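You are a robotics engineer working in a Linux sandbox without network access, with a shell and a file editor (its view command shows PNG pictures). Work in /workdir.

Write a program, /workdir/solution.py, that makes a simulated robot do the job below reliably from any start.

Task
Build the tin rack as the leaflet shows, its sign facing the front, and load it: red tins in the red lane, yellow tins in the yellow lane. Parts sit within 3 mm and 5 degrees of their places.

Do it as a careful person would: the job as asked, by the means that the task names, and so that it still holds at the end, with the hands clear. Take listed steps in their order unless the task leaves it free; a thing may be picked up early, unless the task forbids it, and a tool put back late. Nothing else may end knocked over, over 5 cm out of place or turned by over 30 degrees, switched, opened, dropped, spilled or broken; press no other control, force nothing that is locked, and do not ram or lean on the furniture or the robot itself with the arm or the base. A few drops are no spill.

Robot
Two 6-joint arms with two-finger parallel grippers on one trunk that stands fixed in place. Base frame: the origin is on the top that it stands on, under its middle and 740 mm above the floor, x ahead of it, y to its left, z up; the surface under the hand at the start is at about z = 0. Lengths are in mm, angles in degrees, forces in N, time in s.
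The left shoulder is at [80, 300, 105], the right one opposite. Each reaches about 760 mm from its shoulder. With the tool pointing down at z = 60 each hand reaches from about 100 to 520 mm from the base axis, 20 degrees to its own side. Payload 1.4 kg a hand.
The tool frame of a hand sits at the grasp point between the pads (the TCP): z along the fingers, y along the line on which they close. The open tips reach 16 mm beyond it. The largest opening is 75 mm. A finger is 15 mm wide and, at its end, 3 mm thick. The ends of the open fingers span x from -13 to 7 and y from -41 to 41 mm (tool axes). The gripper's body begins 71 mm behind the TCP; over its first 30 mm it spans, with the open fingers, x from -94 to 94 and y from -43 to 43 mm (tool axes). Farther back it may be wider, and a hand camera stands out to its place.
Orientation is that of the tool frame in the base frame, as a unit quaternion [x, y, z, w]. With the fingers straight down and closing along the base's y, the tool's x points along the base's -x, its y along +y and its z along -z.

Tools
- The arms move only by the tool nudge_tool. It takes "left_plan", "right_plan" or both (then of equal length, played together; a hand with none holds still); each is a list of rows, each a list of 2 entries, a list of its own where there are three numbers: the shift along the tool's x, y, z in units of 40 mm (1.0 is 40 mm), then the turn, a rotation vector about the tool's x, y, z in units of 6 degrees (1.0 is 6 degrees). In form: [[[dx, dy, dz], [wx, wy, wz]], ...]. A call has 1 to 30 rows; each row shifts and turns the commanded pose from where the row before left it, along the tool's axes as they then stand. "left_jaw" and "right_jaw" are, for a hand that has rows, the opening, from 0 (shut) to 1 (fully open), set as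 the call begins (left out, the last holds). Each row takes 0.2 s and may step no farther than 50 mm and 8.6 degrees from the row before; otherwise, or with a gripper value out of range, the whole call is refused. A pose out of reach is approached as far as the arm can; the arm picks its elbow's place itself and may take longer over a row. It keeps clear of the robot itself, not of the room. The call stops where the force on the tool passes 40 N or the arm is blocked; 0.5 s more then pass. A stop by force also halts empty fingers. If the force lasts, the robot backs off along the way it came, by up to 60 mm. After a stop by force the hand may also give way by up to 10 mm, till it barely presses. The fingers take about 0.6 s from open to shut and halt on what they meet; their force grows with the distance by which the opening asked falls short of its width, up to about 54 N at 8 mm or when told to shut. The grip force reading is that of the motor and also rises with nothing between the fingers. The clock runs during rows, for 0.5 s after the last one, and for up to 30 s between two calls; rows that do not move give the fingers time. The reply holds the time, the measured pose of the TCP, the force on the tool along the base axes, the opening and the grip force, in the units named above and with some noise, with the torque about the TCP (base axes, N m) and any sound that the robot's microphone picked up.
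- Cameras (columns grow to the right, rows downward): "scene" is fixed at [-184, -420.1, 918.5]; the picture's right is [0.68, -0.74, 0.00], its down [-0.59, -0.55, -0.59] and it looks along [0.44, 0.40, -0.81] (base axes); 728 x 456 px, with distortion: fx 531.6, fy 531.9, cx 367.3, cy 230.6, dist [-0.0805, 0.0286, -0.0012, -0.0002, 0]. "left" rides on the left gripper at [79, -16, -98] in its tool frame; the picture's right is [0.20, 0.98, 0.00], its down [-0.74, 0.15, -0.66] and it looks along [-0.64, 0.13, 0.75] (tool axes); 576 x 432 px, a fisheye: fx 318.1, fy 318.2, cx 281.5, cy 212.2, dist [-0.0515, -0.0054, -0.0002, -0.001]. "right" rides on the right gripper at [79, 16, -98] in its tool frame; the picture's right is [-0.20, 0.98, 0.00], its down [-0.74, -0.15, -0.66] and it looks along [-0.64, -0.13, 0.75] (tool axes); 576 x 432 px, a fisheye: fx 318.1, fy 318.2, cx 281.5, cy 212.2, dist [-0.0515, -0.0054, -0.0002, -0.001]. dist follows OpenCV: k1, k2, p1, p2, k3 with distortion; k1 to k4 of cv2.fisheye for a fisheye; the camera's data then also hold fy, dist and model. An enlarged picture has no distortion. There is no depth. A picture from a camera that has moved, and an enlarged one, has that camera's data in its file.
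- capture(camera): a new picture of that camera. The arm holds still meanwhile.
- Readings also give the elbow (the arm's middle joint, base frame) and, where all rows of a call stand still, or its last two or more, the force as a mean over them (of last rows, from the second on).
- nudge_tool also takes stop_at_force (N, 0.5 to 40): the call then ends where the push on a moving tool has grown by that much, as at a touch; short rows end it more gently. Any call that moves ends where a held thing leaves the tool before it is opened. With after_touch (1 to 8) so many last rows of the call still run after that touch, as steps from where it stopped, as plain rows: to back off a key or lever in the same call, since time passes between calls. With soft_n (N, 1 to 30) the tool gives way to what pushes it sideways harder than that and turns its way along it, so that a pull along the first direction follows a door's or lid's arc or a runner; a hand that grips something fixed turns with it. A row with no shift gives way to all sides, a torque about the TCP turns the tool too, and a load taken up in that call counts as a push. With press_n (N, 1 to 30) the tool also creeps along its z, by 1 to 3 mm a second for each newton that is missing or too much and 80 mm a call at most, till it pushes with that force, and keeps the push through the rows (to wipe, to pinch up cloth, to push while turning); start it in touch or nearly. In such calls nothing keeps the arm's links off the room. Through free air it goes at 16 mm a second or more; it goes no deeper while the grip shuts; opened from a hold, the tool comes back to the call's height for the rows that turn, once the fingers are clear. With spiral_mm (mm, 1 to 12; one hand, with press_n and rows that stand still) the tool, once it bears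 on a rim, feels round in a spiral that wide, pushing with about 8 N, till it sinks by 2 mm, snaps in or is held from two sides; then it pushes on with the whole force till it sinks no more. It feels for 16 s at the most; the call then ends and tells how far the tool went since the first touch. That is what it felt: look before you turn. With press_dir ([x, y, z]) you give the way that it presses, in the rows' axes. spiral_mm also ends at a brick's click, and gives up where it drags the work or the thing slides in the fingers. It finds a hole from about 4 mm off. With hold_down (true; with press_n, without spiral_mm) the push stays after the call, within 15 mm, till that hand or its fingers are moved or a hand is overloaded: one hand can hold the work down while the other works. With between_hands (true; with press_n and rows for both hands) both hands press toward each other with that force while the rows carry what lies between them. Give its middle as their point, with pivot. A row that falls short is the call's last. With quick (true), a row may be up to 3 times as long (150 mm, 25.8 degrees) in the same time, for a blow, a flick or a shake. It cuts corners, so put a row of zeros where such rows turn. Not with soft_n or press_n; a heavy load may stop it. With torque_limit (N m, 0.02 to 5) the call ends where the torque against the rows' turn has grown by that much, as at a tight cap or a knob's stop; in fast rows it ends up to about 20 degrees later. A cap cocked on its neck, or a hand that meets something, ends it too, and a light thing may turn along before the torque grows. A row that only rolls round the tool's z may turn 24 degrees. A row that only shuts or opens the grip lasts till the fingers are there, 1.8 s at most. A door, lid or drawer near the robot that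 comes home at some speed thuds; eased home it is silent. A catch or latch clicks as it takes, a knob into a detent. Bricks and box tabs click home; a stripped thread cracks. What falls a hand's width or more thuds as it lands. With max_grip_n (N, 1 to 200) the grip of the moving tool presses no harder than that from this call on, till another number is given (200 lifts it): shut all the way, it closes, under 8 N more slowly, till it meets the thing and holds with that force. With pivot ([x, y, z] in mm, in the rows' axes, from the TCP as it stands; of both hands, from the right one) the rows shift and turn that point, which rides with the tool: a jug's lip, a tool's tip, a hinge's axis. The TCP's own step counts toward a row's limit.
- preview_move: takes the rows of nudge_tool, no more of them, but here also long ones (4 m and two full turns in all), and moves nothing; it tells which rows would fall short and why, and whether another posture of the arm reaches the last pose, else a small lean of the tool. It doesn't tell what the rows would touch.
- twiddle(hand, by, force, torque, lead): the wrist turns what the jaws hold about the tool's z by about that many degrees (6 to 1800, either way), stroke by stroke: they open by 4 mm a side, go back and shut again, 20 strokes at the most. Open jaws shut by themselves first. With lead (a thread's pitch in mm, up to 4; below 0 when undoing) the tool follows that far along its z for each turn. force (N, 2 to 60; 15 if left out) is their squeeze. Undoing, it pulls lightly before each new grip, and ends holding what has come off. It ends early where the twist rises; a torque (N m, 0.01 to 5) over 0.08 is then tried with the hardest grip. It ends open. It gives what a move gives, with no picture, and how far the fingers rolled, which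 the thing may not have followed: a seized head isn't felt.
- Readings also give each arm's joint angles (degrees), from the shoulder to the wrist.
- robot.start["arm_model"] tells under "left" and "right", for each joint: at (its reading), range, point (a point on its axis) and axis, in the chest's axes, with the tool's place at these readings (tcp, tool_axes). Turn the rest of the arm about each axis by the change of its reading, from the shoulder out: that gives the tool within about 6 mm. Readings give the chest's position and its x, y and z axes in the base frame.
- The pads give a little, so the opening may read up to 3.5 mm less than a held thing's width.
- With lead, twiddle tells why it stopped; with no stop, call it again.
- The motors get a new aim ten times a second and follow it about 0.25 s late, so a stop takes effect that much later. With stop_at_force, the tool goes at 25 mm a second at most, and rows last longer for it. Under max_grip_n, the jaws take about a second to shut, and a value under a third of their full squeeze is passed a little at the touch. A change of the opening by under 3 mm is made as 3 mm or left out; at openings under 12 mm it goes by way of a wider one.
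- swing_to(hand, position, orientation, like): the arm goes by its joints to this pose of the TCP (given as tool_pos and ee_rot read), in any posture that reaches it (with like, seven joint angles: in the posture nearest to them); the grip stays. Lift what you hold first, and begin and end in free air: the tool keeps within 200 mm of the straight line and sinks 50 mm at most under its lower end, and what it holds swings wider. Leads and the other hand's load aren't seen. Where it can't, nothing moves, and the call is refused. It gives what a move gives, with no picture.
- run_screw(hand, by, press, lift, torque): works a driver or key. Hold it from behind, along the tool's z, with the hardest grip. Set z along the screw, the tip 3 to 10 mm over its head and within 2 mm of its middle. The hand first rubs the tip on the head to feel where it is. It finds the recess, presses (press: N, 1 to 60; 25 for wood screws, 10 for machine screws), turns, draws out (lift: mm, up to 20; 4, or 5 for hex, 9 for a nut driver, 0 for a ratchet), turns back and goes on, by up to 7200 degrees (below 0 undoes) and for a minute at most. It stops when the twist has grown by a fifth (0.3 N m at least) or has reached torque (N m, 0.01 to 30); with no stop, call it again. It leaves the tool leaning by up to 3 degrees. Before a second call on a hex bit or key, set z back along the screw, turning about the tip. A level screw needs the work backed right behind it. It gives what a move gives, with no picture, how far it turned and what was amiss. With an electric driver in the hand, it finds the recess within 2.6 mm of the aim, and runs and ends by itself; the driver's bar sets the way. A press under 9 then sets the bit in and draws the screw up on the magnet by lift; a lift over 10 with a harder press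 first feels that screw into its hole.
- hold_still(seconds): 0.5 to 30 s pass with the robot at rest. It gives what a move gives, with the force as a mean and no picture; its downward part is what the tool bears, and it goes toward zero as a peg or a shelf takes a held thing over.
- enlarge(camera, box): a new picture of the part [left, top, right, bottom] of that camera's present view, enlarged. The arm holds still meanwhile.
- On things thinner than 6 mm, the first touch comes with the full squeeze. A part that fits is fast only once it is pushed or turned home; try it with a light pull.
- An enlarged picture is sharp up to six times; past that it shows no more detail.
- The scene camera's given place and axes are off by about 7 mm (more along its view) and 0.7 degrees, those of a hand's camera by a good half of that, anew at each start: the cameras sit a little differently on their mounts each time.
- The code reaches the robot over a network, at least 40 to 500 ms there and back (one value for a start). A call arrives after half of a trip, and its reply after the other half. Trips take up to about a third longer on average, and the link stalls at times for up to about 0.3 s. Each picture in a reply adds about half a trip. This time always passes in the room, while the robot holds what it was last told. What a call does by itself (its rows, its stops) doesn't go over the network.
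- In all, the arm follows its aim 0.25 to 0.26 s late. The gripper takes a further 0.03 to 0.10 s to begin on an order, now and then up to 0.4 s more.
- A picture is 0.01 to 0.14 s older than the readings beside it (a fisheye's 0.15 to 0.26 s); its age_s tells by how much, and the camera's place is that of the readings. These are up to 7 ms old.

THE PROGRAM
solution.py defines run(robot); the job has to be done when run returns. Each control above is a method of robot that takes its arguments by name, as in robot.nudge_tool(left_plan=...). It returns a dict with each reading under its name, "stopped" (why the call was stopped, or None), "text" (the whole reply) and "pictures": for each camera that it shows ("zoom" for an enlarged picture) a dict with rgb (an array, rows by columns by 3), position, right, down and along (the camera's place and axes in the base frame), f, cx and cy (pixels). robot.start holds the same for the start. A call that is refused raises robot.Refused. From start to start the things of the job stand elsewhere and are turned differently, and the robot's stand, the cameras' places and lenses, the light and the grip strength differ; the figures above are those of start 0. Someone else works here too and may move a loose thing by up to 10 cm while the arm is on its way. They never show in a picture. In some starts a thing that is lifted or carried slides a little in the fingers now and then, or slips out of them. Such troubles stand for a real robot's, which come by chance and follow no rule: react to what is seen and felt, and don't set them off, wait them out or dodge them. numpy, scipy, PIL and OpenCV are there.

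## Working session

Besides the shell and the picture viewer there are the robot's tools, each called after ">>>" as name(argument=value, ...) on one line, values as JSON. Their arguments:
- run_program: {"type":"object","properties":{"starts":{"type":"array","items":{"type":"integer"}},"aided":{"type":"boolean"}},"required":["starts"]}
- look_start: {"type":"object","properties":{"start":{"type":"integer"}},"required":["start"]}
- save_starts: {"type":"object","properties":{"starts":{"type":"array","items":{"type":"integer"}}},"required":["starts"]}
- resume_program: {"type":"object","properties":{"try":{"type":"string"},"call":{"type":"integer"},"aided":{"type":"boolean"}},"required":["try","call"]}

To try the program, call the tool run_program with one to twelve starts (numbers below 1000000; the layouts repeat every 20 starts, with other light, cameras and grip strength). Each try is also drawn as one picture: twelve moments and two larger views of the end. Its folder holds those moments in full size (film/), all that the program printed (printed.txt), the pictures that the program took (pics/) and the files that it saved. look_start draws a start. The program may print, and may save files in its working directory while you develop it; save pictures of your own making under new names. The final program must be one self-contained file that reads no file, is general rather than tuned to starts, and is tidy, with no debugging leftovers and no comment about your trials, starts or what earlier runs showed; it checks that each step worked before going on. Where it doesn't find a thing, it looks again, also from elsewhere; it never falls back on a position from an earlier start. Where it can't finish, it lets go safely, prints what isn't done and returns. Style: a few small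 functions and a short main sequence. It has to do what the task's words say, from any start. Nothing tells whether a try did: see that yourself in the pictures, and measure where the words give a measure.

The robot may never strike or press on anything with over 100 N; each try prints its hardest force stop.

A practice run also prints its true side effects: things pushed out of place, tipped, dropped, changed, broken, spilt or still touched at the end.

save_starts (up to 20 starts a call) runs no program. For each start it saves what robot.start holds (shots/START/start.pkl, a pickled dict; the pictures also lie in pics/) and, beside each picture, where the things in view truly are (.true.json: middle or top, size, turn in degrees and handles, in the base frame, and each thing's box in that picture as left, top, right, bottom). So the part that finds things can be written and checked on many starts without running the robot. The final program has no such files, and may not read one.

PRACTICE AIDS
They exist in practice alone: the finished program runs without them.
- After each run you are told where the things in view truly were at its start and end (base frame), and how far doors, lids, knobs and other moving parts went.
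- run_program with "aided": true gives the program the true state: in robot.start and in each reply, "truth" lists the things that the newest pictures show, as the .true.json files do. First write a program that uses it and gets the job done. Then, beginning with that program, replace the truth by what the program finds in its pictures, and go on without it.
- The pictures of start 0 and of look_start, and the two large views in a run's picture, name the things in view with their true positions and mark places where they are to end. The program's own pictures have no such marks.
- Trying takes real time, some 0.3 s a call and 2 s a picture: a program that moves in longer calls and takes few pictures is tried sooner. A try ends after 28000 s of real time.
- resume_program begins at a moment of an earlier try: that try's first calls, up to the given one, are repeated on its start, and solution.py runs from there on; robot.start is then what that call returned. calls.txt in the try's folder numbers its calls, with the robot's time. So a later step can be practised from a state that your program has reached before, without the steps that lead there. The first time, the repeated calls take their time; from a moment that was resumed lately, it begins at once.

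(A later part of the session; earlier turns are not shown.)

```bash
cd /workdir; cat src/c_vision.py src/d_world.py
```

```text
# ---------------------------------------------------------------- pictures and edges

def sample(image, uv):
    uv = uv.astype(np.float32)
    return cv2.remap(image, uv[..., 0], uv[..., 1], cv2.INTER_LINEAR, borderMode=cv2.BORDER_REPLICATE)


COLOURS = {"blue": [(-1, 1, 0.06), (0, 1, -0.14)], "green": [(-1, 0, 0.12), (0, -1, 0.16)],
           "red": [(1, 0.7, 0.36)], "yellow": [(-1.5, -1, 0.42), (1, 0, 0.0)],
           "brown": [(1, 0.45, 0.12), (0, -1, 0.26), (-1, -0.7, -0.3)], "wood": [(0, -1, 0.24), (1, 0, 0.02), (0, 1, -1.2)],
           "cream": [(1, 0, -0.08), (-1, 0, -0.35), (0, 1, -0.5), (0, -1, 0.0)]}


def likeness(rgb, colour):
    """From 0 to 1, how well pixels lie within a colour's bounds on log red over green and log blue over green."""
    r, g, b = np.moveaxis(np.log(rgb + 2), -1, 0)
    inside = np.min([u * (r - g) + v * (b - g) - bound for u, v, bound in COLOURS[colour]], 0)
    return np.clip(inside / 0.08 + 0.5, 0, 1)


class Picture:
    """A picture of a hand camera, whole (fisheye) or enlarged (no distortion)."""

    def __init__(self, data, eye):
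        self.eye = eye
        self.image = cv2.GaussianBlur(data["rgb"].astype(np.float32), (0, 0), 0.7)
        self.f, self.centre = np.array([data["f"], data.get("fy", data["f"])]), np.array([data["cx"], data["cy"]])
        self.dist = data["dist"] if data.get("model") == "fisheye" else None
        self.pose = shift(*data["position"])
        self.pose[:3, :3] = Rot.from_matrix(np.c_[data["right"], data["down"], data["along"]]).as_matrix()

    def project(self, points):
        r = np.hypot(points[..., 0], points[..., 1]) + 1e-9
        a = np.minimum(np.arctan2(r, points[..., 2]), 1.4)
        radius = np.tan(a) if self.dist is None else a * np.polyval(np.r_[self.dist[::-1], 1], a * a)
        return points[..., :2] * (radius / r)[..., None] * self.f + self.centre

    def shows(self, points):
        uv = self.project(points)
        inside = (uv > 4).all(-1) & (uv < np.array(self.image.shape[1::-1]) - 5).all(-1)
        return inside & (points[..., 2] > 0.54 * np.linalg.norm(points, axis=-1))


def hidden(points, solids):
    """Which points, in the camera's frame, lie behind one of the solids: (pose, planes, margin) each."""
    covered = np.zeros(len(points), bool)
    for T, planes, margin in solids:
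        normals = planes[:, :3] @ T[:3, :3].T
        at_lens = planes[:, 3] - normals @ T[:3, 3] - margin
        slope = points @ normals.T + 1e-12
        reach = -at_lens / slope
        covered |= np.where(slope < 0, reach, 0).max(1) < np.minimum(np.where(slope > 0, reach, 1).min(1), 1)
    return covered


def facing_edges(picture, shape, M):
    """The edge samples that would show if nothing were in the way, with the shape at M in the camera's frame."""
    edges = shape.edges
    to_lens = inv(M)[:3, 3] - edges[:, :3]
    scale = picture.f[0] / (to_lens ** 2).sum(1)
    a, b = (to_lens * edges[:, 6:9]).sum(1) * scale, (to_lens * edges[:, 9:]).sum(1) * scale
    edges = edges[(a * b <= 0) | (np.minimum(a, b) > 3)]
    own = [] if shape.name == "hand" else [(M, planes, -0.4) for planes in shape.solids]
    return edges[~hidden(apply(M, edges[:, :3]), own)]


def seen_edges(picture, shape, M, solids):
    edges = facing_edges(picture, shape, M)
    edges = edges[picture.shows(apply(M, edges[:, :3]))]
    return edges[~hidden(apply(M, edges[:, :3]), solids)]


def edge_motion(picture, M, edges):
    """Each edge sample's pixel, the way along and across it, and how a small move of the shape shifts it across."""
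    points = apply(M, edges[:, :3])
    uv = picture.project(points)
    G = np.stack([picture.project(points + 0.1 * M[:3, i]) - uv for i in range(3)], -1) * 10
    along = np.einsum("nij,nj->ni", G, edges[:, 3:6])
    along /= np.linalg.norm(along, axis=1, keepdims=True) + 1e-9
    across = along[:, ::-1] * [-1, 1]
    g = np.einsum("ni,nij->nj", across, G)
    return uv, along, across, np.c_[g, np.radians(np.cross(edges[:, :3], g))]


def edge_profiles(picture, shape, M, edges, reach, step):
    """Contrast across each edge sample, counting only where the shape's colour is on the inner side."""
    uv, along, across, J = edge_motion(picture, M, edges)
    offsets = np.arange(-reach - step, reach + 1.1 * step, step)
    line = uv[:, None] + offsets[:, None] * across[:, None]
    colours = sum(sample(picture.image, line + a * along[:, None]) for a in (-1.5, 0, 1.5)) / 3
    contrast = np.linalg.norm(colours[:, 2:] - colours[:, :-2], axis=2) / (2 * step)
    if shape.painted:
        to_lens, faces = inv(M)[:3, 3] - edges[:, :3], (edges[:, 6:9], edges[:, 9:])
        outline = (to_lens * faces[0]).sum(1) * (to_lens * faces[1]).sum(1) < 0
        outward = (J[:, :3] * sum(n / np.linalg.norm(n, axis=1, keepdims=True) for n in faces)).sum(1) * outline
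        before, after = (likeness(sample(picture.image, line[:, 1:-1] + d * across[:, None]), shape.colour) for d in (-2, 2))
        coloured = np.maximum(before * (outward >= 0)[:, None], after * (outward <= 0)[:, None])
        contrast *= np.where(abs(edges[:, :1]) < shape.painted, 0.1 + 0.9 * coloured, 0.5)
    return offsets[1:-1], contrast, J


def search_pose(picture, shape, guess, cov, solids, rng):
    """The pose with the most contrast along the shape's edges, among ever closer random draws."""
    M, root, W = guess, np.linalg.cholesky(cov), inv(cov)
    for _ in range(6):
        edges = seen_edges(picture, shape, M, solids)
        edges = edges[::len(edges) // 250 + 1]
        if len(edges) < 8:
            break
        _, contrast, J = edge_profiles(picture, shape, M, edges, 60, 1.0)
        spread = np.sqrt(((J @ root) ** 2).sum(1).mean())
        if spread < 0.5:
            break
        blur = np.clip(spread / 4, 0.7, 4)
        gain = cv2.GaussianBlur(contrast / (contrast + 8), (1, 2 * int(3 * blur) + 1)[::-1], blur)
        gain -= cv2.blur(gain, (2 * int(4 * blur) + 5, 1))
        draws = np.vstack([np.zeros(6), rng.standard_normal((3000, 6)) @ root.T])
        score = gain[np.arange(len(J)), np.clip(np.rint(draws @ J.T).astype(int) + 60, 0, 120)].mean(1)
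        total = draws + vector_of(inv(guess) @ M)
        M = M @ pose_of(draws[np.argmax(score - 0.002 / blur * ((total @ W) * total).sum(1))])
        root = root @ np.linalg.cholesky(inv(np.eye(6) + root.T @ J.T @ J @ root / len(J) / (0.3 * spread) ** 2))
    return M


Fit = namedtuple("Fit", "pose information gradient share support count cover")


def refine_pose(picture, shape, M, guess, cov, solids):
    """Robust least squares from the shape's edges to the nearest edges of the picture."""
    W = inv(cov)
    for reach in (4, 3, 2, 2):
        edges = seen_edges(picture, shape, M, solids)
        if len(edges) < 8:
            return Fit(guess, np.zeros((6, 6)), np.zeros(6), 0.0, 0.0, 0, 0.0)
        offsets, contrast, J = edge_profiles(picture, shape, M, edges, reach + 1, 0.5)
        inner = contrast[:, 1:-1]
        peaks = inner * (inner >= contrast[:, :-2]) * (inner >= contrast[:, 2:])
        k = (peaks * np.exp(-0.5 * (offsets[1:-1] / reach) ** 2)).argmax(1) + 1
        a, b, c = (contrast[np.arange(len(k)), k + i] for i in (-1, 0, 1))
        found = offsets[k] + np.clip(0.25 * (a - c) / np.minimum(a - 2 * b + c, -1e-6), -0.5, 0.5)
        strength = b / (b + 8) * (peaks.max(1) > 2.5)
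        step, start = np.zeros(6), vector_of(inv(guess) @ M)
        for _ in range(6):
            w = strength / (1 + ((found - J @ step) / (0.25 * reach + 0.1)) ** 2) ** 2 / EDGE_NOISE ** 2
            H = J.T @ (J * w[:, None])
            step = np.linalg.solve(H + W, J.T @ (w * found) - W @ start)
        M = M @ pose_of(step)
    error = found - J @ step
    hits = (abs(error) < max(1.6 if shape.round else 1, 0.3 * np.median(np.linalg.norm(J[:, :3], axis=1)))) & (strength > 0)
    floor = 1.5 * np.mean(J[:, :3] ** 2) * np.eye(6)
    support = eigh(J[hits].T @ J[hits] + floor, J.T @ J + floor, eigvals_only=True)[0]
    return Fit(M, H, J.T @ (w * error), hits.mean(), support, len(edges), len(edges) / len(facing_edges(picture, shape, M)))


def merit(fit):
    return (2 * fit.share + fit.support) / 3 * fit.cover ** 0.3


def surprise(fit, guess, cov):
    """The square of the fit's distance from the guess, in standard deviations."""
    off = vector_of(inv(guess) @ fit.pose)
    return off @ inv(cov + 9 * FIT_FLOOR) @ off


def sound(fit, least, sure=0.95):
    """Enough edges match, and either they pin the pose down in every direction or nearly all of them match."""
    return fit.count >= 20 and fit.share >= least and (fit.support >= 0.3 or fit.share >= sure)


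def fit_shape(picture, shape, guess, cov, solids):
    """The best of several fits. With a wide doubt they set out from poses drawn at random.

    Long edges match anywhere along their length, so a poor fit is also slid along the shape's axes.
    """
    refine = lambda start: refine_pose(picture, shape, start, guess, cov, solids)
    fine = lambda fit: min(fit.share, fit.support + 0.3) >= 0.86
    rng, fits, wide = np.random.default_rng(0), [refine(guess)], np.trace(cov[3:, 3:]) > 100
    while len(fits) < 2 or len(fits) < (24 if wide else 5) and not any(map(fine, fits)):
        start = guess @ pose_of(rng.multivariate_normal(np.zeros(6), cov)) if wide and len(fits) > 1 else guess
        fits.append(refine(search_pose(picture, shape, start, cov * (0.3 if wide else 1), solids, rng)))
    best = max(fits, key=merit)
    for axis in (X, Y):
        if best.count and not fine(best):
            slides = [shift(*way * d * axis) for d in np.arange(3, 3 * np.sqrt(axis @ cov[:3, :3] @ axis) + 1, 3) for way in (1, -1)]
            best = max([best] + [refine(best.pose @ slide) for slide in slides], key=lambda fit: merit(fit) - 0.003 * surprise(fit, guess, cov))
    return best


def sightings(picture, camera, solids, colour, patches, level):
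    """Places and headings, best first, where rectangles (y, length, width) at a height stand out in a colour."""
    xs, ys = np.arange(60, 740, 4), np.arange(-640, 700, 4)
    points = apply(inv(camera), corners(xs, ys, [level]))
    likely = likeness(sample(picture.image, picture.project(points).reshape(len(xs), -1, 2)), colour)
    clear = (picture.shows(points) & ~hidden(points, solids) & (np.linalg.norm(points, axis=1) < 700)).reshape(likely.shape)
    view, near = np.where(clear, likely, 0.25).astype(np.float32), corners(*[np.arange(-180, 181, 4)] * 2, [0])
    scores = []
    for yaw in range(0, 180, 5):
        x, y, _ = apply(turn(Z, -yaw), near).T.reshape(3, 91, 91)
        outside = np.min([np.maximum(abs(x) - length / 2, abs(y - at) - width / 2) for at, length, width in patches], 0)
        inner, ring = outside <= 0, (outside > 5) & (outside < 18)
        scores.append(cv2.filter2D(view, -1, inner / inner.sum() - ring / ring.sum()))
    best, yaws, found = np.max(scores, 0), 5 * np.argmax(scores, 0), []
    while best.max() > 0.25 and len(found) < 6:
        i, j = np.unravel_index(best.argmax(), best.shape)
        found.append(shift(xs[i], ys[j]) @ turn(Z, yaws[i, j]))
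        x, y, _ = abs(apply(inv(found[-1]), corners(xs, ys, [0])).T.reshape(3, *best.shape))
        best[(x < 0.7 * patches[0][1]) & (y < max(0.7 * patches[0][2], 20))] = 0
    return found


EDGE_NOISE, FIT_FLOOR = 0.8, np.diag([0.1, 0.1, 0.1, 0.04, 0.04, 0.04]) ** 2


# ---------------------------------------------------------------- what is known of arms and parts

class World:
    """One Kalman filter over the arms' errors and the poses of the parts."""

    def __init__(self, robot):
        self.robot, self.x, self.P, self.parts, self.troubles = robot, np.zeros(0), np.zeros((0, 0)), [], 0
        self.left, self.right = Arm(self, "left"), Arm(self, "right")
        self.arms, self.surroundings = (self.left, self.right), standing_things()

    def unknowns(self, sigmas):
        index = len(self.x) + np.arange(len(sigmas))
        self.x, self.P = np.r_[self.x, np.zeros(len(sigmas))], block_diag(self.P, np.diag(np.square(sigmas)))
        return index

    def forget(self, index, keep, sigmas):
        """Keep only a share of what is known of some unknowns, and add new doubt."""
        keep = np.broadcast_to(keep, len(index))
        self.x[index] *= keep
        self.P[index] *= keep[:, None]
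        self.P[:, index] *= keep
        self.P[index, index] += np.square(sigmas)

    def linearise(self, relation, index, x):
        M = relation(x)
        J = np.zeros((6, len(x)))
        for i in index:
            J[:, i] = vector_of(inv(M) @ relation(x + 0.01 * (np.arange(len(x)) == i))) * 100
        return M, J

    def relation(self, eye, thing):
        return (lambda x: inv(eye.camera(x)) @ thing.pose(x)), np.unique(np.r_[eye.chain(), eye.mount_error, thing.chain()])

    def expect(self, eye, thing):
        """The pose of a thing in a hand camera's frame, and its covariance."""
        M, J = self.linearise(*self.relation(eye, thing), self.x)
        return M, J @ self.P @ J.T + 1e-4 * np.eye(6)

    def learn(self, eye, thing, fit):
        damp = inv(np.eye(6) + fit.information @ FIT_FLOOR)
        H, g, x = damp @ fit.information, damp @ fit.gradient, self.x
        for _ in range(3):
            M, J = self.linearise(*self.relation(eye, thing), x)
            K = self.P @ J.T @ inv(np.eye(6) + H @ J @ self.P @ J.T)
            x = self.x + K @ (g - H @ (vector_of(inv(fit.pose) @ M) - J @ (x - self.x)))
        P = self.P - K @ H @ J @ self.P
        self.x, self.P = x, (P + P.T) / 2

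    def blockers(self, eye, *things):
        """The solids that may hide some things from a camera, in that camera's frame."""
        to_camera = inv(eye.camera())
        others = [other for other in self.parts + list(self.arms) if other not in things and other.known]
        margins = [1.5 if other in self.arms else 0.0 if other.shape is BASE else 0.8 for other in others]
        poses = [to_camera @ other.pose() for other in others]
        solids = [(T, planes, m) for other, T, m in zip(others, poses, margins) for planes in other.shape.solids]
        return solids + [(to_camera, planes, 0.0) for planes in limbs(eye.other.side, eye.other.q + eye.other.errors())]

    def measure(self, thing, picture):
        return fit_shape(picture, thing.shape, *self.expect(picture.eye, thing), self.blockers(picture.eye, thing))

    def match(self, thing, picture, least, sure):
        """Fit a thing in a picture and learn from the fit if it is sound. Gives whether it is, and a score."""
        fit = self.measure(thing, picture)
        good = sound(fit, least, sure) and surprise(fit, *self.expect(picture.eye, thing)) < 30
        if good:
            self.learn(picture.eye, thing, fit)
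        return good, (2 * fit.share + fit.support) / 3

    def see(self, thing, *pictures, least=0.6, doubts=(), sure=0.95):
        """Find a thing in pictures. If it fits poorly where expected, try each of the doubts and keep what fits best."""
        x, P = self.x.copy(), self.P.copy()
        good, scores = zip(*[self.match(thing, picture, least, sure) for picture in pictures])
        best = np.mean(scores) + (0.05 if any(good) else 0), any(good), self.x, self.P
        for sigmas, (leading, *others) in product(doubts, permutations(pictures)):
            if best[0] > 0.75 and best[1]:
                break
            self.x, self.P = x.copy(), P.copy()
            thing.doubt(sigmas)
            good, score = self.match(thing, leading, max(least, 0.72), sure)
            if good:
                score = np.mean([score] + [self.match(thing, picture, least, sure)[1] for picture in others])
                log("doubt", sigmas, leading.eye.side, round(score, 2), "against", round(best[0], 2), best[1])
                best = max(best, (score, True, self.x, self.P), key=first)
        _, seen, self.x, self.P = best
        return seen


class Part:
    """A thing of the job. Its pose is kept relative to what carries it: the table, the base or a hand."""

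    def __init__(self, world, shape):
        self.world, self.shape, self.known, self.parent, self.anchor = world, shape, False, None, np.eye(4)
        self.error, self.origin = world.unknowns(np.ones(6)), None
        world.parts.append(self)

    @property
    def contents(self):
        return [part for part in self.world.parts if part.parent is self]

    def chain(self):
        return np.r_[self.error, self.parent.chain()] if self.parent else self.error

    def pose(self, x=None):
        x = self.world.x if x is None else x
        return (self.parent.pose(x) if self.parent else np.eye(4)) @ self.anchor @ pose_of(x[self.error])

    def put(self, T, sigmas, parent=None):
        """Start afresh from the pose T in the robot's frame."""
        self.known, self.parent, self.anchor = True, parent, inv(parent.pose()) @ T if parent else T
        self.world.forget(self.error, 0, sigmas)

    def doubt(self, sigmas):
        self.world.forget(self.error, 1, sigmas)
```

```bash
cd /workdir; cat src/e_arm.py src/f_plan.py
```

```text
class Mishap(Exception):
    """A step did not go as planned."""


class Arm:
    """An arm with its gripper and camera. Poses are true ones: the joints' errors are allowed for."""
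    known = True

    def __init__(self, world, side):
        self.world, self.side, self.q = world, side, None
        self.offset = world.unknowns([1.5, 1.5, 1.5, 1.5, 1.5, 3.5])
        self.play = world.unknowns(PLAY)
        self.mount_error = world.unknowns([2.5, 2.5, 4.5, 0.3, 0.3, 0.3])
        self.note(world.robot.start)
        self.park = self.aim = self.sent = self.q
        self.sag, self.friction, self.way = np.zeros((3, 6))
        self.lens = Picture(world.robot.start["pictures"][side], self)
        self.mount = inv(tool_at(side, self.q)) @ self.lens.pose

    @property
    def other(self):
        return next(arm for arm in self.world.arms if arm is not self)

    @property
    def load(self):
        return next((part for part in self.world.parts if part.parent is self), None)

    def load_points(self):
        """Points on what the hand holds, in the tool's frame."""
        return apply(inv(self.pose()) @ self.load.pose(), self.load.shape.rim) if self.load else np.zeros((0, 3))

    def note(self, reply):
        T = shift(*reply[self.side + "_tool_pos"])
        T[:3, :3] = Rot.from_quat(reply[self.side + "_ee_rot"]).as_matrix()
        self.moved_to(T)
        self.opening, self.upthrust = reply[self.side + "_finger_gap"], reply[self.side + "_wrist_force"][2]
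        self.shape = hand_shape(round(self.opening * 2) / 2)

    def moved_to(self, reading):
        q = joints_for(self.side, reading)[0]
        if self.q is not None:
            travel = np.maximum(abs(q - self.q) - 0.1, 0)
            keep = np.exp(-travel / 15)
            self.world.forget(self.play, keep, np.hypot(PLAY * np.sqrt(1 - keep ** 2), 0.5 * np.minimum(travel, PLAY)))
        self.q = q

    def chain(self):
        return np.r_[self.offset, self.play]

    def errors(self, x=None):
        x = self.world.x if x is None else x
        return x[self.offset] + x[self.play]

    def pose(self, x=None):
        return tool_at(self.side, self.q + self.errors(x))

    def camera(self, x=None):
        x = self.world.x if x is None else x
        return self.pose(x) @ self.mount @ pose_of(x[self.mount_error])

    def joints(self, T):
        """The readings at which the tool truly has the pose T."""
        return joints_for(self.side, T)[0] - self.errors()

    def nearest(self, T):
        """The same; but where the wrist can't bend that far the tool leans outward, and out of reach it comes nearer."""
        for _ in range(60):
            q = self.joints(T)
            at, outward = shift(*T[:3, 3]), turn(Z, q[0])
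            if q[2] < LIMITS[2, 0] + 2:
                T = shift(*-(0.3 + 0.25 * (LIMITS[2, 0] + 2 - q[2])) * outward[:3, 0]) @ T
            elif q[3] > LIMITS[3, 1] - 2.9:
                T = at @ turn(outward[:3, 1], 0.4 * (LIMITS[3, 1] - 3 - q[3])) @ inv(at) @ T
            else:
                break
        return np.clip(q, LIMITS[:, 0] + 2, LIMITS[:, 1] - 2)

    def rows(self, path):
        """The rows that take the command through a list of joint readings."""
        poses = [tool_at(self.side, q) for q in [self.sent] + path]
        steps = [vector_of(inv(a) @ b) for a, b in zip(poses, poses[1:])]
        return [[(v[:3] / 40).tolist(), (v[3:] / 6).tolist()] for v in steps]

    def allowance(self, q):
        """What the command needs beyond the readings q, for the joints' sag and for the weight of the base."""
        if not self.load or self.load.shape is not BASE:
            return self.sag
        return self.sag + GIVE * [(tool_at(self.side, q + step) - tool_at(self.side, q))[2, 3] for step in np.eye(6)]

    def follow(self, route, opening=None, touching=False):
        """Move by the joints through a list of readings, with the joints' sag and friction made up for."""
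        jaw, commands = {} if opening is None else {self.side + "_jaw": opening / 75}, []
        for q in route:
            self.way, self.aim = np.where(abs(q - self.aim) > 0.03, np.sign(q - self.aim), self.way), q
            commands.append(np.clip(q + self.allowance(q) + self.friction * self.way, LIMITS[:, 0] + 1, LIMITS[:, 1] - 1))
        path = self.stations(commands)
        for i in range(0, len(path), 30):
            reply = self.world.robot.nudge_tool(**{self.side + "_plan": self.rows(path[i:i + 30])}, **jaw)
            for arm in self.world.arms:
                arm.note(reply)
            self.sent = path[i:i + 30][-1]
            if reply["stopped"] or abs(self.q + self.allowance(self.q) - self.sent).max() > 6:
                log("SYNC", reply["stopped"], self.sent, self.sag, self.q)
                self.aim, self.sent, self.sag = self.q, self.q, np.zeros(6)
                raise Mishap(reply["stopped"] or "the arm fell short of its aim")
        if not touching:
            self.sag = np.clip(self.sag + 0.7 * (self.aim - self.q), -4, 4)

    def feel_friction(self):
        """Turn all joints a little to and fro and see how far they trail."""
        start, lags = self.aim, []
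        for way in (1, -1, 1, -1):
            self.follow([start + 1.5 * way * np.array([1, -1, 1, 1, 1, 1])] * 2, touching=True)
            lags.append((self.aim - self.q) * self.way)
        self.friction = np.clip(0.85 * np.mean(lags, 0), 0, 1)
        log("friction", self.friction)

    def stations(self, route):
        path = [self.sent]
        for q in route:
            path += stations(self.side, path[-1], q)
        return path[1:]

    def swing(self, route, **options):
        """The same, with a pause at the end to settle."""
        self.follow(route + route[-1:], **options)

    def line(self, T, step=15.0, **options):
        """Move the tool straight to the pose T."""
        here = tool_at(self.side, self.aim + self.errors())
        n = int(np.linalg.norm(T[:3, 3] - here[:3, 3]) / step) + 1
        self.swing([self.nearest(blend(here, T, (i + 1) / n)) for i in range(n)], **options)

    def above(self, q):
        """How far the tool is above where it would be at the readings q."""
        return (tool_at(self.side, self.q) - tool_at(self.side, q))[2, 3]

    def apart(self, a, b):
        """How far the load's places lie apart at two joint readings; height counts less."""
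        off = apply(tool_at(self.side, a), self.load_points()) - apply(tool_at(self.side, b), self.load_points())
        return np.linalg.norm(off * (1, 1, 0.35), axis=1).max()

    def hover(self, goal):
        """Come down on the readings goal, each joint always from the same side, till the load is in place."""
        away = self.nearest(shift(z=10) @ tool_at(self.side, goal + self.errors())) - goal
        away = np.where(abs(away) > abs(RUN_UP), away, np.where(abs(away) > 0.2, np.copysign(RUN_UP, away), RUN_UP))
        for within in (0.6, 0.8, 1.0, 1.2):
            self.swing([goal + away, goal + away, goal + away / 2, goal])
            log("hover", round(self.apart(self.q, goal), 2), self.q - goal)
            if self.apart(self.q, goal) < within:
                return

    def jaw(self, opening):
        """Open or shut the fingers with the arm at ease where it is."""
        self.aim, self.way = self.q, np.zeros(6)
        self.follow([self.q] * 3, opening, touching=True)

    def snap(self, points=None):
        """A picture; given points, one enlarged round them."""
        robot = self.world.robot
        if points is None:
            picture = Picture(robot.capture(camera=self.side)["pictures"][self.side], self)
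        else:
            size = np.array(self.lens.image.shape[1::-1])
            uv = np.clip(self.lens.project(apply(inv(self.camera()), points)), 0, size)
            half = np.clip(np.ptp(uv, axis=0).max() / 2 + 10, 45, 170)
            middle = np.clip((uv.min(0) + uv.max(0)) / 2, half, size - half)
            picture = Picture(robot.enlarge(camera=self.side, box=np.r_[middle - half, middle + half].tolist())["pictures"]["zoom"], self)
        self.moved_to(picture.pose @ inv(self.mount))
        return picture


PLAY = np.array([0.2, 0.25, 0.25, 0.2, 0.15, 0.2])
GIVE = np.array([0, 0.66, 0.72, 4.2, 4.2, 0])
RUN_UP = np.array([0.8, -0.8, 0.8, 0.8, -1.3, 1.2])


def stations(side, a, b):
    """Joint readings from a (left out) to b, no more than 36 mm and 7.2 degrees apart at the tool."""
    n = 1
    while True:
        path = [a + (b - a) * i / n for i in range(n + 1)]
        poses = [tool_at(side, q) for q in path]
        moves = np.array([vector_of(inv(p) @ q) for p, q in zip(poses, poses[1:])])
        worst = max(np.linalg.norm(moves[:, :3], axis=1).max() / 36, np.linalg.norm(moves[:, 3:], axis=1).max() / 7.2)
        if worst <= 1:
            return path[1:]
        n = int(n * worst) + 1


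# ---------------------------------------------------------------- keeping clear

class Obstacles:
    """All that an arm has to keep clear of, as convex solids in the robot's frame."""

    def __init__(self, arm, ignore=(), floor=0.0):
        world = arm.world
        solids = list(world.surroundings)
        if arm.other not in ignore:
            solids += limbs(arm.other.side, arm.other.q + arm.other.errors()) + [hull(apply(arm.other.pose(), arm.other.shape.rim))]
        for part in world.parts:
            if part.known and part.parent is not arm and part not in ignore:
                to_part = inv(part.pose())
                solids += [planes @ to_part for planes in part.shape.solids]
        self.arm, self.planes, self.floor = arm, np.vstack(solids), floor
        self.starts = np.cumsum([0] + [len(planes) for planes in solids[:-1]])
        self.points = np.vstack([arm.shape.rim, arm.load_points()])

    def gap(self, T, points=None):
        """The least distance to an obstacle with the tool at T; below 0 inside one."""
        points = apply(T, self.points if points is None else points)
        outside = np.maximum.reduceat(self.planes[:, :3] @ points.T + self.planes[:, 3:], self.starts)
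        return min(outside.min(), points[:, 2].min() - self.floor)

    def gap_at(self, q):
        return self.gap(tool_at(self.arm.side, q + self.arm.errors()))


def limbs(side, q):
    """Convex solids round an arm's links and its camera."""
    cube, frames = corners(*[(-38, 38)] * 3), links(side, q)
    joints = [T[:3, 3] for T in frames[1:5]] + [apply(frames[-1], (-HAND[0], 0, -140))]
    return [hull(np.vstack([a + cube, b + cube])) for a, b in zip(joints, joints[1:])] + [hull(apply(frames[-1], CAMERA_BOX))]


def standing_things(leaflet=None):
    """The camera mast, the arms' feet and the leaflet, given by the middle of its foot.

    Till that is known, a slab covers all the parts too.
    """
    x, y, wide = (440, 60, 330) if leaflet is None else (*leaflet, 240)
    solids = [corners((-200, 35), (-60, 60), (0, 900)),
              corners((20, 105), (245, 355), (0, 150)), corners((20, 105), (-355, -245), (0, 150)),
              np.vstack([corners((x, 750), (y - wide, y + wide), [0]), corners((x + 160, 750), (y - wide, y + wide), [280])])]
    if leaflet is None:
        solids.append(corners((100, 700), (-600, 800), (0, 95)))
    return [hull(points) for points in solids]


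def routes(arm, goal, clear):
    """Clear ways to the readings goal, the shortest first, through places drawn at random above the direct one."""
    rng, nodes = np.random.default_rng(1), [arm.q, goal]

    @lru_cache(None)
    def passable(i, j):
        return all(map(clear, rng.permutation(np.linspace(nodes[i], nodes[j], int(abs(nodes[j] - nodes[i]).max() / 2.5) + 2))))

    if passable(0, 1):
        yield [goal]
    for size in np.linspace(0.15, 1, 120):
        q = arm.q + (goal - arm.q) * np.clip(rng.uniform(-0.4, 1.4), 0, 1)
        if rng.random() < 0.5:
            q = arm.nearest(shift(*size * rng.normal([0, 0, 100], 45)) @ tool_at(arm.side, q + arm.errors()))
        else:
            q = np.clip(q + size * rng.normal([0, -35, 20, 0, 0, 0], [6, 12, 22, 18, 8, 5]), LIMITS[:, 0] + 4, LIMITS[:, 1] - 4)
        if clear(q):
            nodes.append(q)
    lengths = cdist(nodes, nodes) + 10
    lengths[0, 1] = 0
    while True:
        before, way = dijkstra(lengths, indices=0, return_predecessors=True)[1], [1]
        while way[0] > 0:
            way.insert(0, before[way[0]])
        if way[0] < 0:
            return
        legs = sorted(zip(way, way[1:]), key=min)
        blocked = next((leg for leg in legs if not passable(*leg)), None)
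        if not blocked:
            yield [nodes[i] for i in way[1:]]
        lengths[blocked or (slice(None), way[1])] = 0


def in_reach(arm, route):
    path = arm.stations(route)
    preview = arm.world.robot.preview_move(**{arm.side + "_plan": arm.rows(path[::-(len(path) // 30 + 1)][::-1])})
    if "fall short" in preview["text"]: log("PREVIEW", preview["text"])
    return "fall short" not in preview["text"]


def travel(arm, goal, margin=25.0, **options):
    """Go by the joints to the readings goal, keeping clear by the margin except near both ends."""
    obstacles = Obstacles(arm)
    ends = [(tool_at(arm.side, q)[:3, 3], max(obstacles.gap_at(q), -3) - 2) for q in (arm.q, goal)]

    def clear(q, share):
        at = tool_at(arm.side, q)[:3, 3]
        return obstacles.gap_at(q) >= min([share * margin] + [gap + share * 0.15 * np.linalg.norm(at - end) for end, gap in ends])

    for share in (1, 0.6, 0.3):
        for route in islice(routes(arm, goal, partial(clear, share=share)), 4):
            if in_reach(arm, route):
                return arm.swing(route, **options)
    raise Mishap("there is no clear way")


def vantages(arm, point, distance, bearing, steep, spread=20.0, margin=30.0, aside=0.0):
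    """Costs and joint readings, best first, from which the camera has the point in the free upper half of its picture."""
    rng, obstacles, options = np.random.default_rng(0), Obstacles(arm), []
    for _ in range(2000):
        slant, reach = rng.uniform(5, 65), distance * rng.uniform(0.7, 1.2)
        sight = shift(*point) @ turn(Z, bearing + rng.uniform(-spread, spread)) @ turn(Y, 180 - slant) @ turn(Z, rng.uniform(0, 180))
        T = sight @ shift(z=-reach) @ turn(Y, rng.uniform(-aside, aside)) @ turn(X, -VIEW_ABOVE_AXIS) @ inv(arm.mount)
        q = arm.joints(T)
        if room_of(q) > 6 and np.linalg.norm(T[:2, 3] - SHOULDER[arm.side][:2]) > 190:
            cost = abs(slant - steep) / 30 + 3 * abs(reach / distance - 1) + np.linalg.norm(q - arm.q) / 200 + abs(q[4]) / 100
            options.append((cost, T, q))
    options.sort(key=lambda option: option[0])
    return ((cost, q) for cost, T, q in options if obstacles.gap(T) > margin)


VIEW_ABOVE_AXIS = 19.0
```

```bash
cd /workdir; cat src/g_look.py; ./sm.sh 038
```

```text
# ---------------------------------------------------------------- finding things

ON_TABLE, NUDGED, LYING = (8, 8, 0.2, 0.05, 0.05, 4), (6, 6, 3, 3, 3, 5), (7, 7, 1, 0.01, 0.5, 5)
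TWO_WAYS = [np.eye(4), turn(Z, 180)]
Looks = namedtuple("Looks", "patches level least ways rests")
LOOKS = {BASE: Looks([(0, 200, 244)], TOP, 0.86, TWO_WAYS + [turn(Z, yaw) @ shift(y=-18) for yaw in (90, 270)],
                     [(0, ON_TABLE), (12, (10, 10, 8, 5, 5, 5))]),
         KIT: Looks([(-23, 196, 12), (23, 196, 12)], 38, 0.76, [way @ shift(y=46) for way in TWO_WAYS], [(0, ON_TABLE)]),
         RAMP: Looks([(0, 152, 36)], 24, 0.8, TWO_WAYS, [(4, (7, 7, 5, 3, 3, 5)), (TOP, (7, 7, 8, 8, 6, 5))]),
         **{tin: Looks([(0, 64, 52)], 42, 0.8, [np.eye(4)], [(36, LYING), (TIN_R, LYING), (60, (7, 7, 12, 0.01, 8, 5))]) for tin in TINS.values()}}
TABLE_VIEWS = [(330, -200), (300, -380), (500, -330), (220, -150), (300, 60), (300, 300)]


def look_at(arm, point, distance, swing=0.0, steep=15.0):
    bearing = own_bearing(arm, point) + swing
    for spread, margin, share in ((20, 40, 1), (35, 25, 0.9), (70, 25, 0.8), (180, 20, 0.7)):
        for _, q in vantages(arm, point, share * distance, bearing, steep, spread, margin):
            return travel(arm, q, opening=75)
    raise Mishap("no view of that place")


def own_bearing(arm, point):
    return np.degrees(np.arctan2(*(point - SHOULDER[arm.side])[1::-1]))


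def locate(part, picture, guesses):
    """Take the best fit from some guesses (pose, doubts) for a part, if it is a good one."""
    world, fits, before = part.world, [], (part.parent, part.anchor, part.world.x.copy(), part.world.P.copy())
    for guess in guesses:
        part.put(*guess)
        fits.append(world.measure(part, picture))
    fit, (T, sigmas) = max(zip(fits, guesses), key=lambda option: merit(option[0]))
    part.known = sound(fit, LOOKS[part.shape].least) and fit.cover > 0.75
    if part.known:
        part.put(T, np.multiply(sigmas, (5, 5, 1, 1, 1, 3)))
        world.learn(picture.eye, part, fit)
    else:
        part.parent, part.anchor, world.x, world.P = before
    return part.known


def spot(parts, picture):
    """Find in one picture as many as show of some like parts that aren't known yet."""
    arm, world, shape = picture.eye, parts[0].world, parts[0].shape
    looks = LOOKS[shape]
    rests = looks.rests if world.troubles else looks.rests[:1]
    for T in sightings(picture, arm.camera(), world.blockers(arm), shape.colour, looks.patches, looks.level):
        missing = [part for part in parts if not part.known]
        taken = [part for part in world.parts if part.known and part.shape is shape]
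        on_leaflet = T[0, 3] > 500 and T[1, 3] > world.base.pose()[1, 3] - 215
        if missing and not on_leaflet and all(np.linalg.norm((part.pose() - T)[:2, 3]) > 30 for part in taken):
            locate(missing[0], picture, [(T @ shift(z=level) @ way, sigmas) for level, sigmas in rests for way in looks.ways])


def views(world, places, arm=None):
    """Pictures of the places from above, then again from other sides."""
    for swing, place in product((0, 50, -50), places):
        point = np.array([*place, 20.0])
        eye = arm or min((one for one in world.arms if not one.load), key=lambda one: np.linalg.norm(point - SHOULDER[one.side]))
        with suppress(Mishap):
            make_way(eye.other, point)
            look_at(eye, point, 400, swing)
            yield eye.snap()


def search(arm, groups, places):
    """Look round till all parts of the groups are found."""
    for picture in views(arm.world, places, arm):
        for parts in groups:
            if not all(part.known for part in parts):
                spot(parts, picture)
        missing = {part.shape.name for parts in groups for part in parts if not part.known}
        if not missing:
            return
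    raise Mishap("not all the parts are found")


def study(arm, part, swings, distance=340.0):
    """Look at a part from several sides, which also tells the arm's errors."""
    for swing in swings:
        with suppress(Mishap):
            make_way(arm.other, part.pose()[:3, 3])
            look_at(arm, part.pose()[:3, 3], distance, swing, 28)
            arm.world.see(part, arm.snap())


def tell_ends(arm, ramp):
    """From above a ramp looks much the same either way round, so look at it from its side."""
    T = ramp.pose()
    make_way(arm.other, T[:3, 3])
    look_at(arm, T[:3, 3], 280, np.clip((heading(T) - own_bearing(arm, T[:3, 3])) % 180 - 90, -65, 65), 45)
    middle, normal = shift(z=(RAMP_LOW + RAMP_HIGH) / 2), np.array([-SLOPE, 0, 1]) / np.hypot(SLOPE, 1)
    if not locate(ramp, arm.snap(), [(T @ middle @ turn(normal, yaw) @ inv(middle), (4, 4, 4, 2, 3, 3)) for yaw in (0, 180)]):
        raise Mishap("the ramp is not where it was")
    log("NOTE ends", round(wrap(heading(ramp.pose()) - heading(T))), vector_of(inv(turn(Z, heading(ramp.pose()))) @ ramp.pose())[2:5])


def make_way(arm, *points):
    """Take an arm out to its own side, if it is near one of the points."""
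    side = np.sign(SHOULDER[arm.side][1])
    out = max([300] + [side * point[1] + 230 for point in points])
    if side * arm.pose()[1, 3] < out - 20:
        travel(arm, arm.nearest(shift(340, side * out, 170) @ DOWN))


def find_carrier(part, picture):
    """Find the base or the parts board, with all that stands in it, within a hand's width of where it was."""
    world, eye, whole = part.world, picture.eye, Shape(part.shape.name)
    pieces = [part] + part.contents
    for piece in pieces:
        whole.add(piece.shape, inv(part.pose()) @ piece.pose())
    cov, solids = np.diag(np.square((14, 14, 2, 0.4, 0.4, 4))), world.blockers(eye, *pieces)
    fits = []
    for offset in sorted(product(range(-80, 81, 40), repeat=2), key=np.linalg.norm):
        if not any(sound(fit, 0.85) for fit in fits):
            fits.append(fit_shape(picture, whole, inv(eye.camera()) @ part.pose() @ shift(*offset), cov, solids))
    fit = max(fits, key=merit)
    if sound(fit, 0.6):
        T = eye.camera() @ fit.pose
        part.put(shift(*T[:2, 3]) @ turn(Z, heading(T)), ON_TABLE)
        world.learn(eye, part, fit)
    return sound(fit, 0.6)


def find_again(part):
    """Look for a part that has gone missing: where it was last, then all over the table."""
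    world, last = part.world, part.pose()[:2, 3]
    places = [last] + sorted(np.array(TABLE_VIEWS), key=lambda place: np.linalg.norm(place - last))[:5]
    for i, picture in enumerate(views(world, places)):
        if i % len(places) == 0:
            if part.parent is world.kit:
                find_carrier(world.kit, picture)
            upright = part is world.base or part.parent is world.kit
            part.known = world.see(part, picture, least=0.7, doubts=[ON_TABLE if upright else NUDGED])
            if not part.known and part.contents:
                part.known = find_carrier(part, picture)
        if not part.known and part.shape in LOOKS:
            spot([part], picture)
        if part.known:
            return bound_table(world)
    raise Mishap(f"the {part.shape.name} can't be found")


def bound_table(world):
    """The leaflet stands somewhere behind the base and the red tins, and a basket beyond the parts board."""
    backs = [part.pose()[0, 3] + (130 if part is world.base else 50) for part in world.parts if part.shape in (BASE, TINS["red"])]
    world.leaflet[0] = max(world.leaflet[0], *backs)
    basket = apply(world.kit.pose(), corners((-200, 200), (165, 500), (0, 100)))
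    world.surroundings = standing_things(world.leaflet) + [hull(basket)]


def survey(world):
    """Find the base and all the parts."""
    left, right = world.arms
    for arm in world.arms:
        world.see(arm, arm.lens)
        arm.line(arm.pose() @ shift(60, 0, -35), 30)
        arm.feel_friction()
    base, kit = Part(world, BASE), Part(world, KIT)
    world.base, world.kit = base, kit
    search(left, [[base]], [(320, 60), (330, -10), (330, 130)])
    study(left, base, (40, -40))
    search(left, [[kit]], [(x, base.pose()[1, 3] + y) for x, y in ((330, 290), (290, 260), (370, 320))])
    study(left, kit, (45,), 380)
    kit.shape, plates = BARE_BOARD, [Part(world, shape) for shape, _ in PLATES]
    for plate, (_, y) in zip(plates, PLATES):
        plate.put(kit.pose() @ shift(0, y, BOARD), (0.7, 0.3, 0.1, 0.3, 0.05, 0.2), kit)
    study(right, base, (0, -40, 40))
    ramps, reds, yellows = ([Part(world, shape) for _ in range(n)] for shape, n in ((RAMP, 2), (TINS["red"], 3), (TINS["yellow"], 3)))
    search(right, [reds, yellows, ramps], TABLE_VIEWS[:4])
    world.leaflet = [450, base.pose()[1, 3]]
    bound_table(world)
    return ramps, plates[3:], plates[1:3], plates[0], reds, yellows
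## /workdir/runs/038_start55

0@54/168s turn 0.3 -90 [200. 41.25 26. ] [300. 41.25 -2. ] right NOTE ends 0 [ 9.25 -0.81 0.1 ] ramp 0.75 w5.49 c1.26 F0.5 S0.1 H1.0/0.0
1@112/308s <o037r ramp 0.66/0.44 [1,-2,-1,0,1,1]> NOTE ends 1 [ 4.68 3.38 -3.34] ramp 0.75 w2.13 c3.37 c0.7 F-0.2 S-0.1 H0.8/-0.3
2@149/391s wall 1.0 w1.71 c1.37 F-0.0 S-0.2 H0.5/-0.8
3@184/457s wall 1.0 w1.88 c1.88 F1.5 S1.6 H0.4/-0.8
4@219/520s wall 1.0 w2.14 c1.97 F0.4 S-0.5 H0.7/-0.3
5@254/583s cross bar 0.86 w2.65 c1.74 F10.0 c1.34 F13.8 <o130r cros 0.42/0.09 [-1,0,0,0,0,0]> <o131l cros 0.67/0.27 [0,0,-1,0,0,0]> c4.15 c1.46 F0.6 S0.6 H0.9/-0.5
6@313/706s cross bar 0.87 w3.12 <o157l cros 0.19/0.02 [2,0,1,0,0,0]> <o158r cros 0.98/0.95 [-4,0,-13,0,-5,0]> <o159l cros 0.08/0.04 [1,0,0,0,0,0]> c1.88 F-0.5 S-0.8 <o168l cros 0.66/0.46 [0,0,0,0,0,0]> H1.5/-1.0
7@344/784s sign 0.62 w4.84 c1.47 F0.3 S-0.9 H0.4/-1.3
8@375/842s red tin 0.82 c2.68 F5.6 S3.3 H2.0/0.0
9@402/905s red tin 0.91 c1.5 F2.1 S-0.9 H2.0/0.4
10@432/1008s red tin 0.72 c1.64 F1.0 S-1.4 H2.1/1.2
11@462/1089s yellow tin 0.91 c3.33 c1.85 F1.4 S0.3 H1.1/0.5
12@497/1170s yellow tin 0.91 c1.58 F0.0 S-0.9 H2.3/-0.4
13@527/1246s yellow tin 0.84 c2.42 F2.2 S1.1 H2.7/-0.5
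14@555/1312s H1.0/-2.7 H1.4/-0.8
## /workdir/runs/038_start56

0@63/201s <o019r ramp 0.98/0.82 [-5,-5,-7,0,0,1]> <o019r ramp 0.76/0.38 [8,6,-5,0,1,0]> NOTE ends 1 [8.67 0.05 1.9 ] ramp 0.75 w3.64 c1.86 F4.8 S5.7 c2.26 F4.4 S5.8 <o044l ramp 0.40/0.11 [0,0,-1,0,0,0]> <o045r ramp 0.56/0.03 [0,0,-1,0,0,0]> c3.88 c2.63 F0.3 S0.6 H0.8/0.1
1@136/380s <o060r ramp 0.78/0.38 [7,4,-1,5,-3,0]> NOTE ends 0 [4.57 3.18 3.92] ramp 0.75 w1.89 <o073l ramp 0.69/0.52 [1,0,0,0,0,0]> c3.06 <o076l ramp 0.69/0.56 [0,0,0,0,0,0]> c1.17 F0.7 S0.8 H0.5/0.0
2@172/461s wall 1.0 w1.77 c0.66 F0.1 S-0.0 H0.6/-0.6
3@203/518s wall 1.0 w1.7 c0.93 F-0.1 S0.1 H0.6/-0.5
4@237/580s wall 1.0 w2.57 c1.47 F0.2 S-0.5 H0.8/-0.6
5@269/641s cross bar 0.87 w3.02 <o145l cros 0.55/0.16 [-1,0,0,0,0,0]> <o147l cros 0.62/0.32 [-1,0,0,0,0,0]> <o147l cros 0.94/0.47 [-2,0,-7,-1,4,0]> c1.71 F-0.8 S-0.3 H0.9/-0.1
6@299/704s cross bar 0.87 w3.46 c0.53 F0.2 S0.4 H1.4/-0.7
7@330/777s sign 0.62 w4.22 c1.02 F-0.9 S-1.2 H5.7/-1.5
8@362/844s red tin 0.85 c4.04 c0.87 F1.5 MISHAP the rack is not where it was
8m1@391/903s c4.97 c2.03 F2.0 S1.2 H1.4/-1.2
9@425/1041s red tin 0.91 c2.21 F1.6 S-1.0 H1.0/-0.6
10@454/1132s red tin 0.61 <o218r red  0.68/0.40 [1,0,0,0,1,0]> c4.04 c3.0 F29.1 c4.63 c1.09 F-3.0 S-4.6 H1.4/0.1
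11@507/1236s yellow tin 0.91 c1.93 F0.5 S0.1 H1.1/1.4
12@535/1306s yellow tin 0.91 c3.08 c0.44 F0.7 S1.1 H2.1/-0.5
13@563/1367s yellow tin 0.84 c2.92 F1.2 S0.8 H1.6/0.9
14@589/1421s H2.9/-3.9 H0.8/-1.2
## /workdir/runs/038_start57

0@49/164s NOTE ends 0 [10.34 -0.44 -0.36] ramp 0.75 w4.48 c0.82 F-0.4 S-0.1 H0.7/-0.0
1@83/261s NOTE ends 0 [ 6.97 -2.11 4.01] ramp 0.75 w2.5 c1.47 F-0.0 S-0.0 H0.8/-0.5
2@117/354s wall 1.0 w1.8 c1.27 F-0.5 S0.4 H0.4/-1.0
3@151/435s wall 1.0 w1.86 c1.53 F1.5 S0.7 H0.7/-0.8
4@185/503s wall 1.0 w2.13 c0.85 F1.0 S-0.7 H0.8/-0.7
5@216/566s cross bar 0.87 w2.65 c2.8 F0.0 S-0.7 H1.3/-0.0
6@245/629s cross bar 0.87 w3.03 c1.57 F1.2 S0.7 H2.7/0.6
7@276/702s sign 0.62 w4.82 <o150l sign 0.69/0.16 [-4,0,-1,0,0,0]> <o152l sign 0.69/0.16 [-2,0,-2,0,-1,0]> c2.03 F0.2 S-1.1 H0.8/-1.3
8@307/780s red tin 0.85 c1.93 F2.3 S-0.3 H1.5/0.5
9@338/848s red tin 0.91 c1.49 F2.5 S1.0 H1.9/0.1
10@365/901s red tin 0.72 c2.05 F30.7 c1.02 F1.7 S-0.2 H2.6/-0.3
11@405/1046s yellow tin 0.85 c1.76 F-0.1 S-0.8 H2.2/0.3
12@433/1145s yellow tin 0.91 c1.75 F0.6 S0.7 H2.3/-0.1
13@461/1209s yellow tin 0.93 c3.1 c0.74 F2.5 S1.7 H1.4/-0.6
14@489/1282s H3.3/-1.5 H1.5/-0.1
## /workdir/runs/038_start58

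0@43/127s <o014r ramp 0.99/0.95 [7,0,0,-1,-1,0]> <o014r ramp 0.73/0.46 [-7,0,-1,1,0,0]> NOTE ends 0 [ 4.61 -7.17 -3.85] ramp 0.4 w2.43 NOTE ends -1 [21.07 0.38 -0.16] ramp 0.75 w2.52 c3.26 c0.63 F-0.7 S-0.1 H1.0/-0.4
1@100/276s NOTE ends 1 [ 7.86 -1.05 -0.03] ramp 0.75 w2.13 <o053l ramp 0.45/0.20 [0,0,-1,0,0,0]> <o054r ramp 0.61/0.08 [0,0,-1,0,0,0]> c4.3 c1.05 F-0.1 S-0.4 H1.7/0.1
2@139/366s wall 1.0 w2.19 c0.7 F0.3 S0.1 H1.1/-0.3
3@169/424s wall 0.99 w1.95 c1.42 F1.1 S0.1 H0.4/-0.6
4@201/482s wall 1.0 w2.66 c2.13 F8.4 c0.85 F0.8 S-0.7 H0.6/-0.6
5@248/569s cross bar 0.87 w2.72 c1.81 F-0.4 S-0.6 H0.9/-1.0
6@281/633s cross bar 0.87 w3.99 <o146l cros 0.53/0.18 [5,-1,2,0,-1,0]> <o146l cros 0.53/0.18 [5,-1,2,0,-1,0]> MISHAP the cross bar is not where it was
6m1@288/646s cross bar 0.8 w3.96 c1.37 F-0.3 S-0.4 H1.1/-0.8
7@347/773s sign 0.63 w4.79 c0.79 F0.1 S-1.5 H2.8/-3.4
8@376/829s red tin 0.9 c2.41 F2.5 S-0.4 H1.8/-0.3
9@407/900s red tin 0.91 c2.8 F5.7 S3.0 H0.9/-0.2
10@438/1018s red tin 0.76 c1.94 F33.3 c1.74 F6.6 S4.4 H1.3/-0.9
11@476/1116s yellow tin 0.91 c2.39 F0.5 S-0.4 H1.8/0.2
12@503/1173s yellow tin 0.91 c2.91 F4.4 S2.8 H1.9/-0.4
13@531/1243s yellow tin 0.84 c2.05 F6.6 S4.8 H1.4/-0.3
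14@559/1306s H2.4/-0.7 H0.7/-1.1
## /workdir/runs/038_start59

0@46/131s NOTE ends 1 [10.24 -0.64 1.28] ramp 0.75 w5.26 <o016r ramp 0.46/0.02 [8,6,10,1,-2,-1]> <o016r ramp 0.47/0.03 [9,6,10,0,-2,-1]> <o016r ramp 0.46/0.02 [8,6,10,1,-2,-1]> MISHAP the ramp is not where it was
0m1@54/155s <o017r ramp 0.36/0.04 [2,5,5,1,-1,0]> <o017r ramp 0.60/0.05 [-22,1,10,-2,1,0]> <o017r ramp 0.77/0.36 [2,3,10,0,9,0]> <o017r ramp 0.99/0.97 [-7,-3,9,0,1,-1]> <o017r ramp 0.78/0.40 [2,2,-8,0,11,-1]> <o017r ramp 0.99/0.97 [-7,-3,-8,0,1,-1]> NOTE ends 0 [11.46 -0.43 0.85] ramp 0.75 w3.082865390471639e+43 c3.85 c1.43 F-1.3 S-0.5 H0.7/-0.5
1@96/293s NOTE ends 0 [ 7.47 -3.55 -4.37] ramp 0.4 w1.97 H54.3/5.0 NOTE ends 1 [21.19 0.52 0.85] ramp 0.75 w2.18 c2.54 F-1.0 S-0.1 H0.5/-0.6
2@147/426s wall 1.0 w1.81 c2.61 F-0.7 S-0.3 H0.5/-0.6
3@182/500s wall 1.0 w1.69 c0.49 F-0.0 S-0.1 H0.4/-0.5
4@210/561s wall 1.0 w2.2 c4.82 c2.38 F0.5 S0.7 H0.6/-0.4
5@251/643s cross bar 0.87 w2.75 c1.92 F0.6 S-0.2 H1.1/-0.5
6@281/709s cross bar 0.87 w4.0 c1.22 F0.5 S-0.0 H1.8/-1.5
7@312/794s sign 0.62 w4.75 <o169r sign 0.68/0.36 [0,0,0,0,0,0]> c0.66 F-0.3 S-0.4 H0.7/-0.9
8@340/856s red tin 0.81 <o179r red  0.88/0.74 [4,8,-3,0,0,1]> c2.8 F41.5 c2.9 F43.5 c2.6 F43.4 c0.88 F1.5 S-1.4 H0.9/-1.1
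9@406/1090s red tin 0.26 c3.78 c1.43 F1.8 S0.8 H1.1/-1.0
10@439/1175s red tin 0.35 c4.52 c2.1 F0.3 S-1.4 H0.5/-1.6
11@474/1251s yellow tin 0.91 c3.27 c1.69 F4.2 S3.9 H0.5/-0.1
12@508/1332s yellow tin 0.91 c2.52 F0.4 S-1.0 H1.8/-0.4
13@537/1397s yellow tin 0.75 c1.33 F5.2 S4.3 H1.0/-1.2
14@565/1458s H1.5/-0.6 H1.1/-0.5
## /workdir/runs/038_start60

0@43/132s <o014r ramp 0.96/0.91 [7,6,-7,2,-1,0]> <o014r ramp 0.74/0.52 [-3,-4,-10,-1,2,0]> NOTE ends 0 [ 5.63 2.27 -0.79] ramp 0.4 w3.83 NOTE ends -1 [22.5 0.57 -0.36] ramp 0.75 w2.43 <o027r ramp 0.68/0.07 [0,0,0,0,0,0]> c2.43 F-0.2 S-0.1 H1.0/-0.4
1@99/284s <o040r ramp 0.72/0.42 [-3,0,-7,0,0,0]> NOTE ends 0 [ 6.23 1.16 -1.24] ramp 0.4 w2.01 H73.9/5.0 NOTE ends -1 [21.62 0.83 0. ] ramp 0.75 w1.7 c1.28 F-0.7 S-0.7 H0.8/-0.5
2@145/393s wall 1.0 w1.78 c1.37 F0.1 S-0.1 H0.4/-0.6
3@177/458s wall 1.0 w1.88 c0.88 F0.6 S-0.5 H0.5/-0.4
4@216/524s wall 1.0 w2.46 c1.25 F0.3 S-0.8 H0.5/-0.5
5@248/586s cross bar 0.87 w3.29 c1.74 F-0.4 S0.2 H1.2/0.1
6@280/648s cross bar 0.88 w5.25 c0.95 F-0.4 S-1.1 H1.4/-1.2
7@310/709s sign 0.62 w4.82 c0.9 F-0.1 S-0.9 H1.4/-1.6
8@338/773s red tin 0.85 c2.83 F3.7 S-0.3 H2.1/0.3
9@369/840s red tin 0.87 c3.57 c0.48 F6.9 S2.9 H1.6/-0.1
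10@397/895s red tin 0.67 c4.04 c1.15 F3.0 S-0.8 H1.6/0.5
11@432/1004s yellow tin 0.85 c1.77 F1.6 S-0.4 H2.0/-0.0
12@457/1108s yellow tin 0.91 c3.73 c0.68 F2.2 S0.1 H1.7/-0.2
13@486/1184s yellow tin 0.8 c0.53 F5.3 S4.0 H1.5/0.3
14@512/1236s H1.3/-0.7 H1.2/-0.8
```

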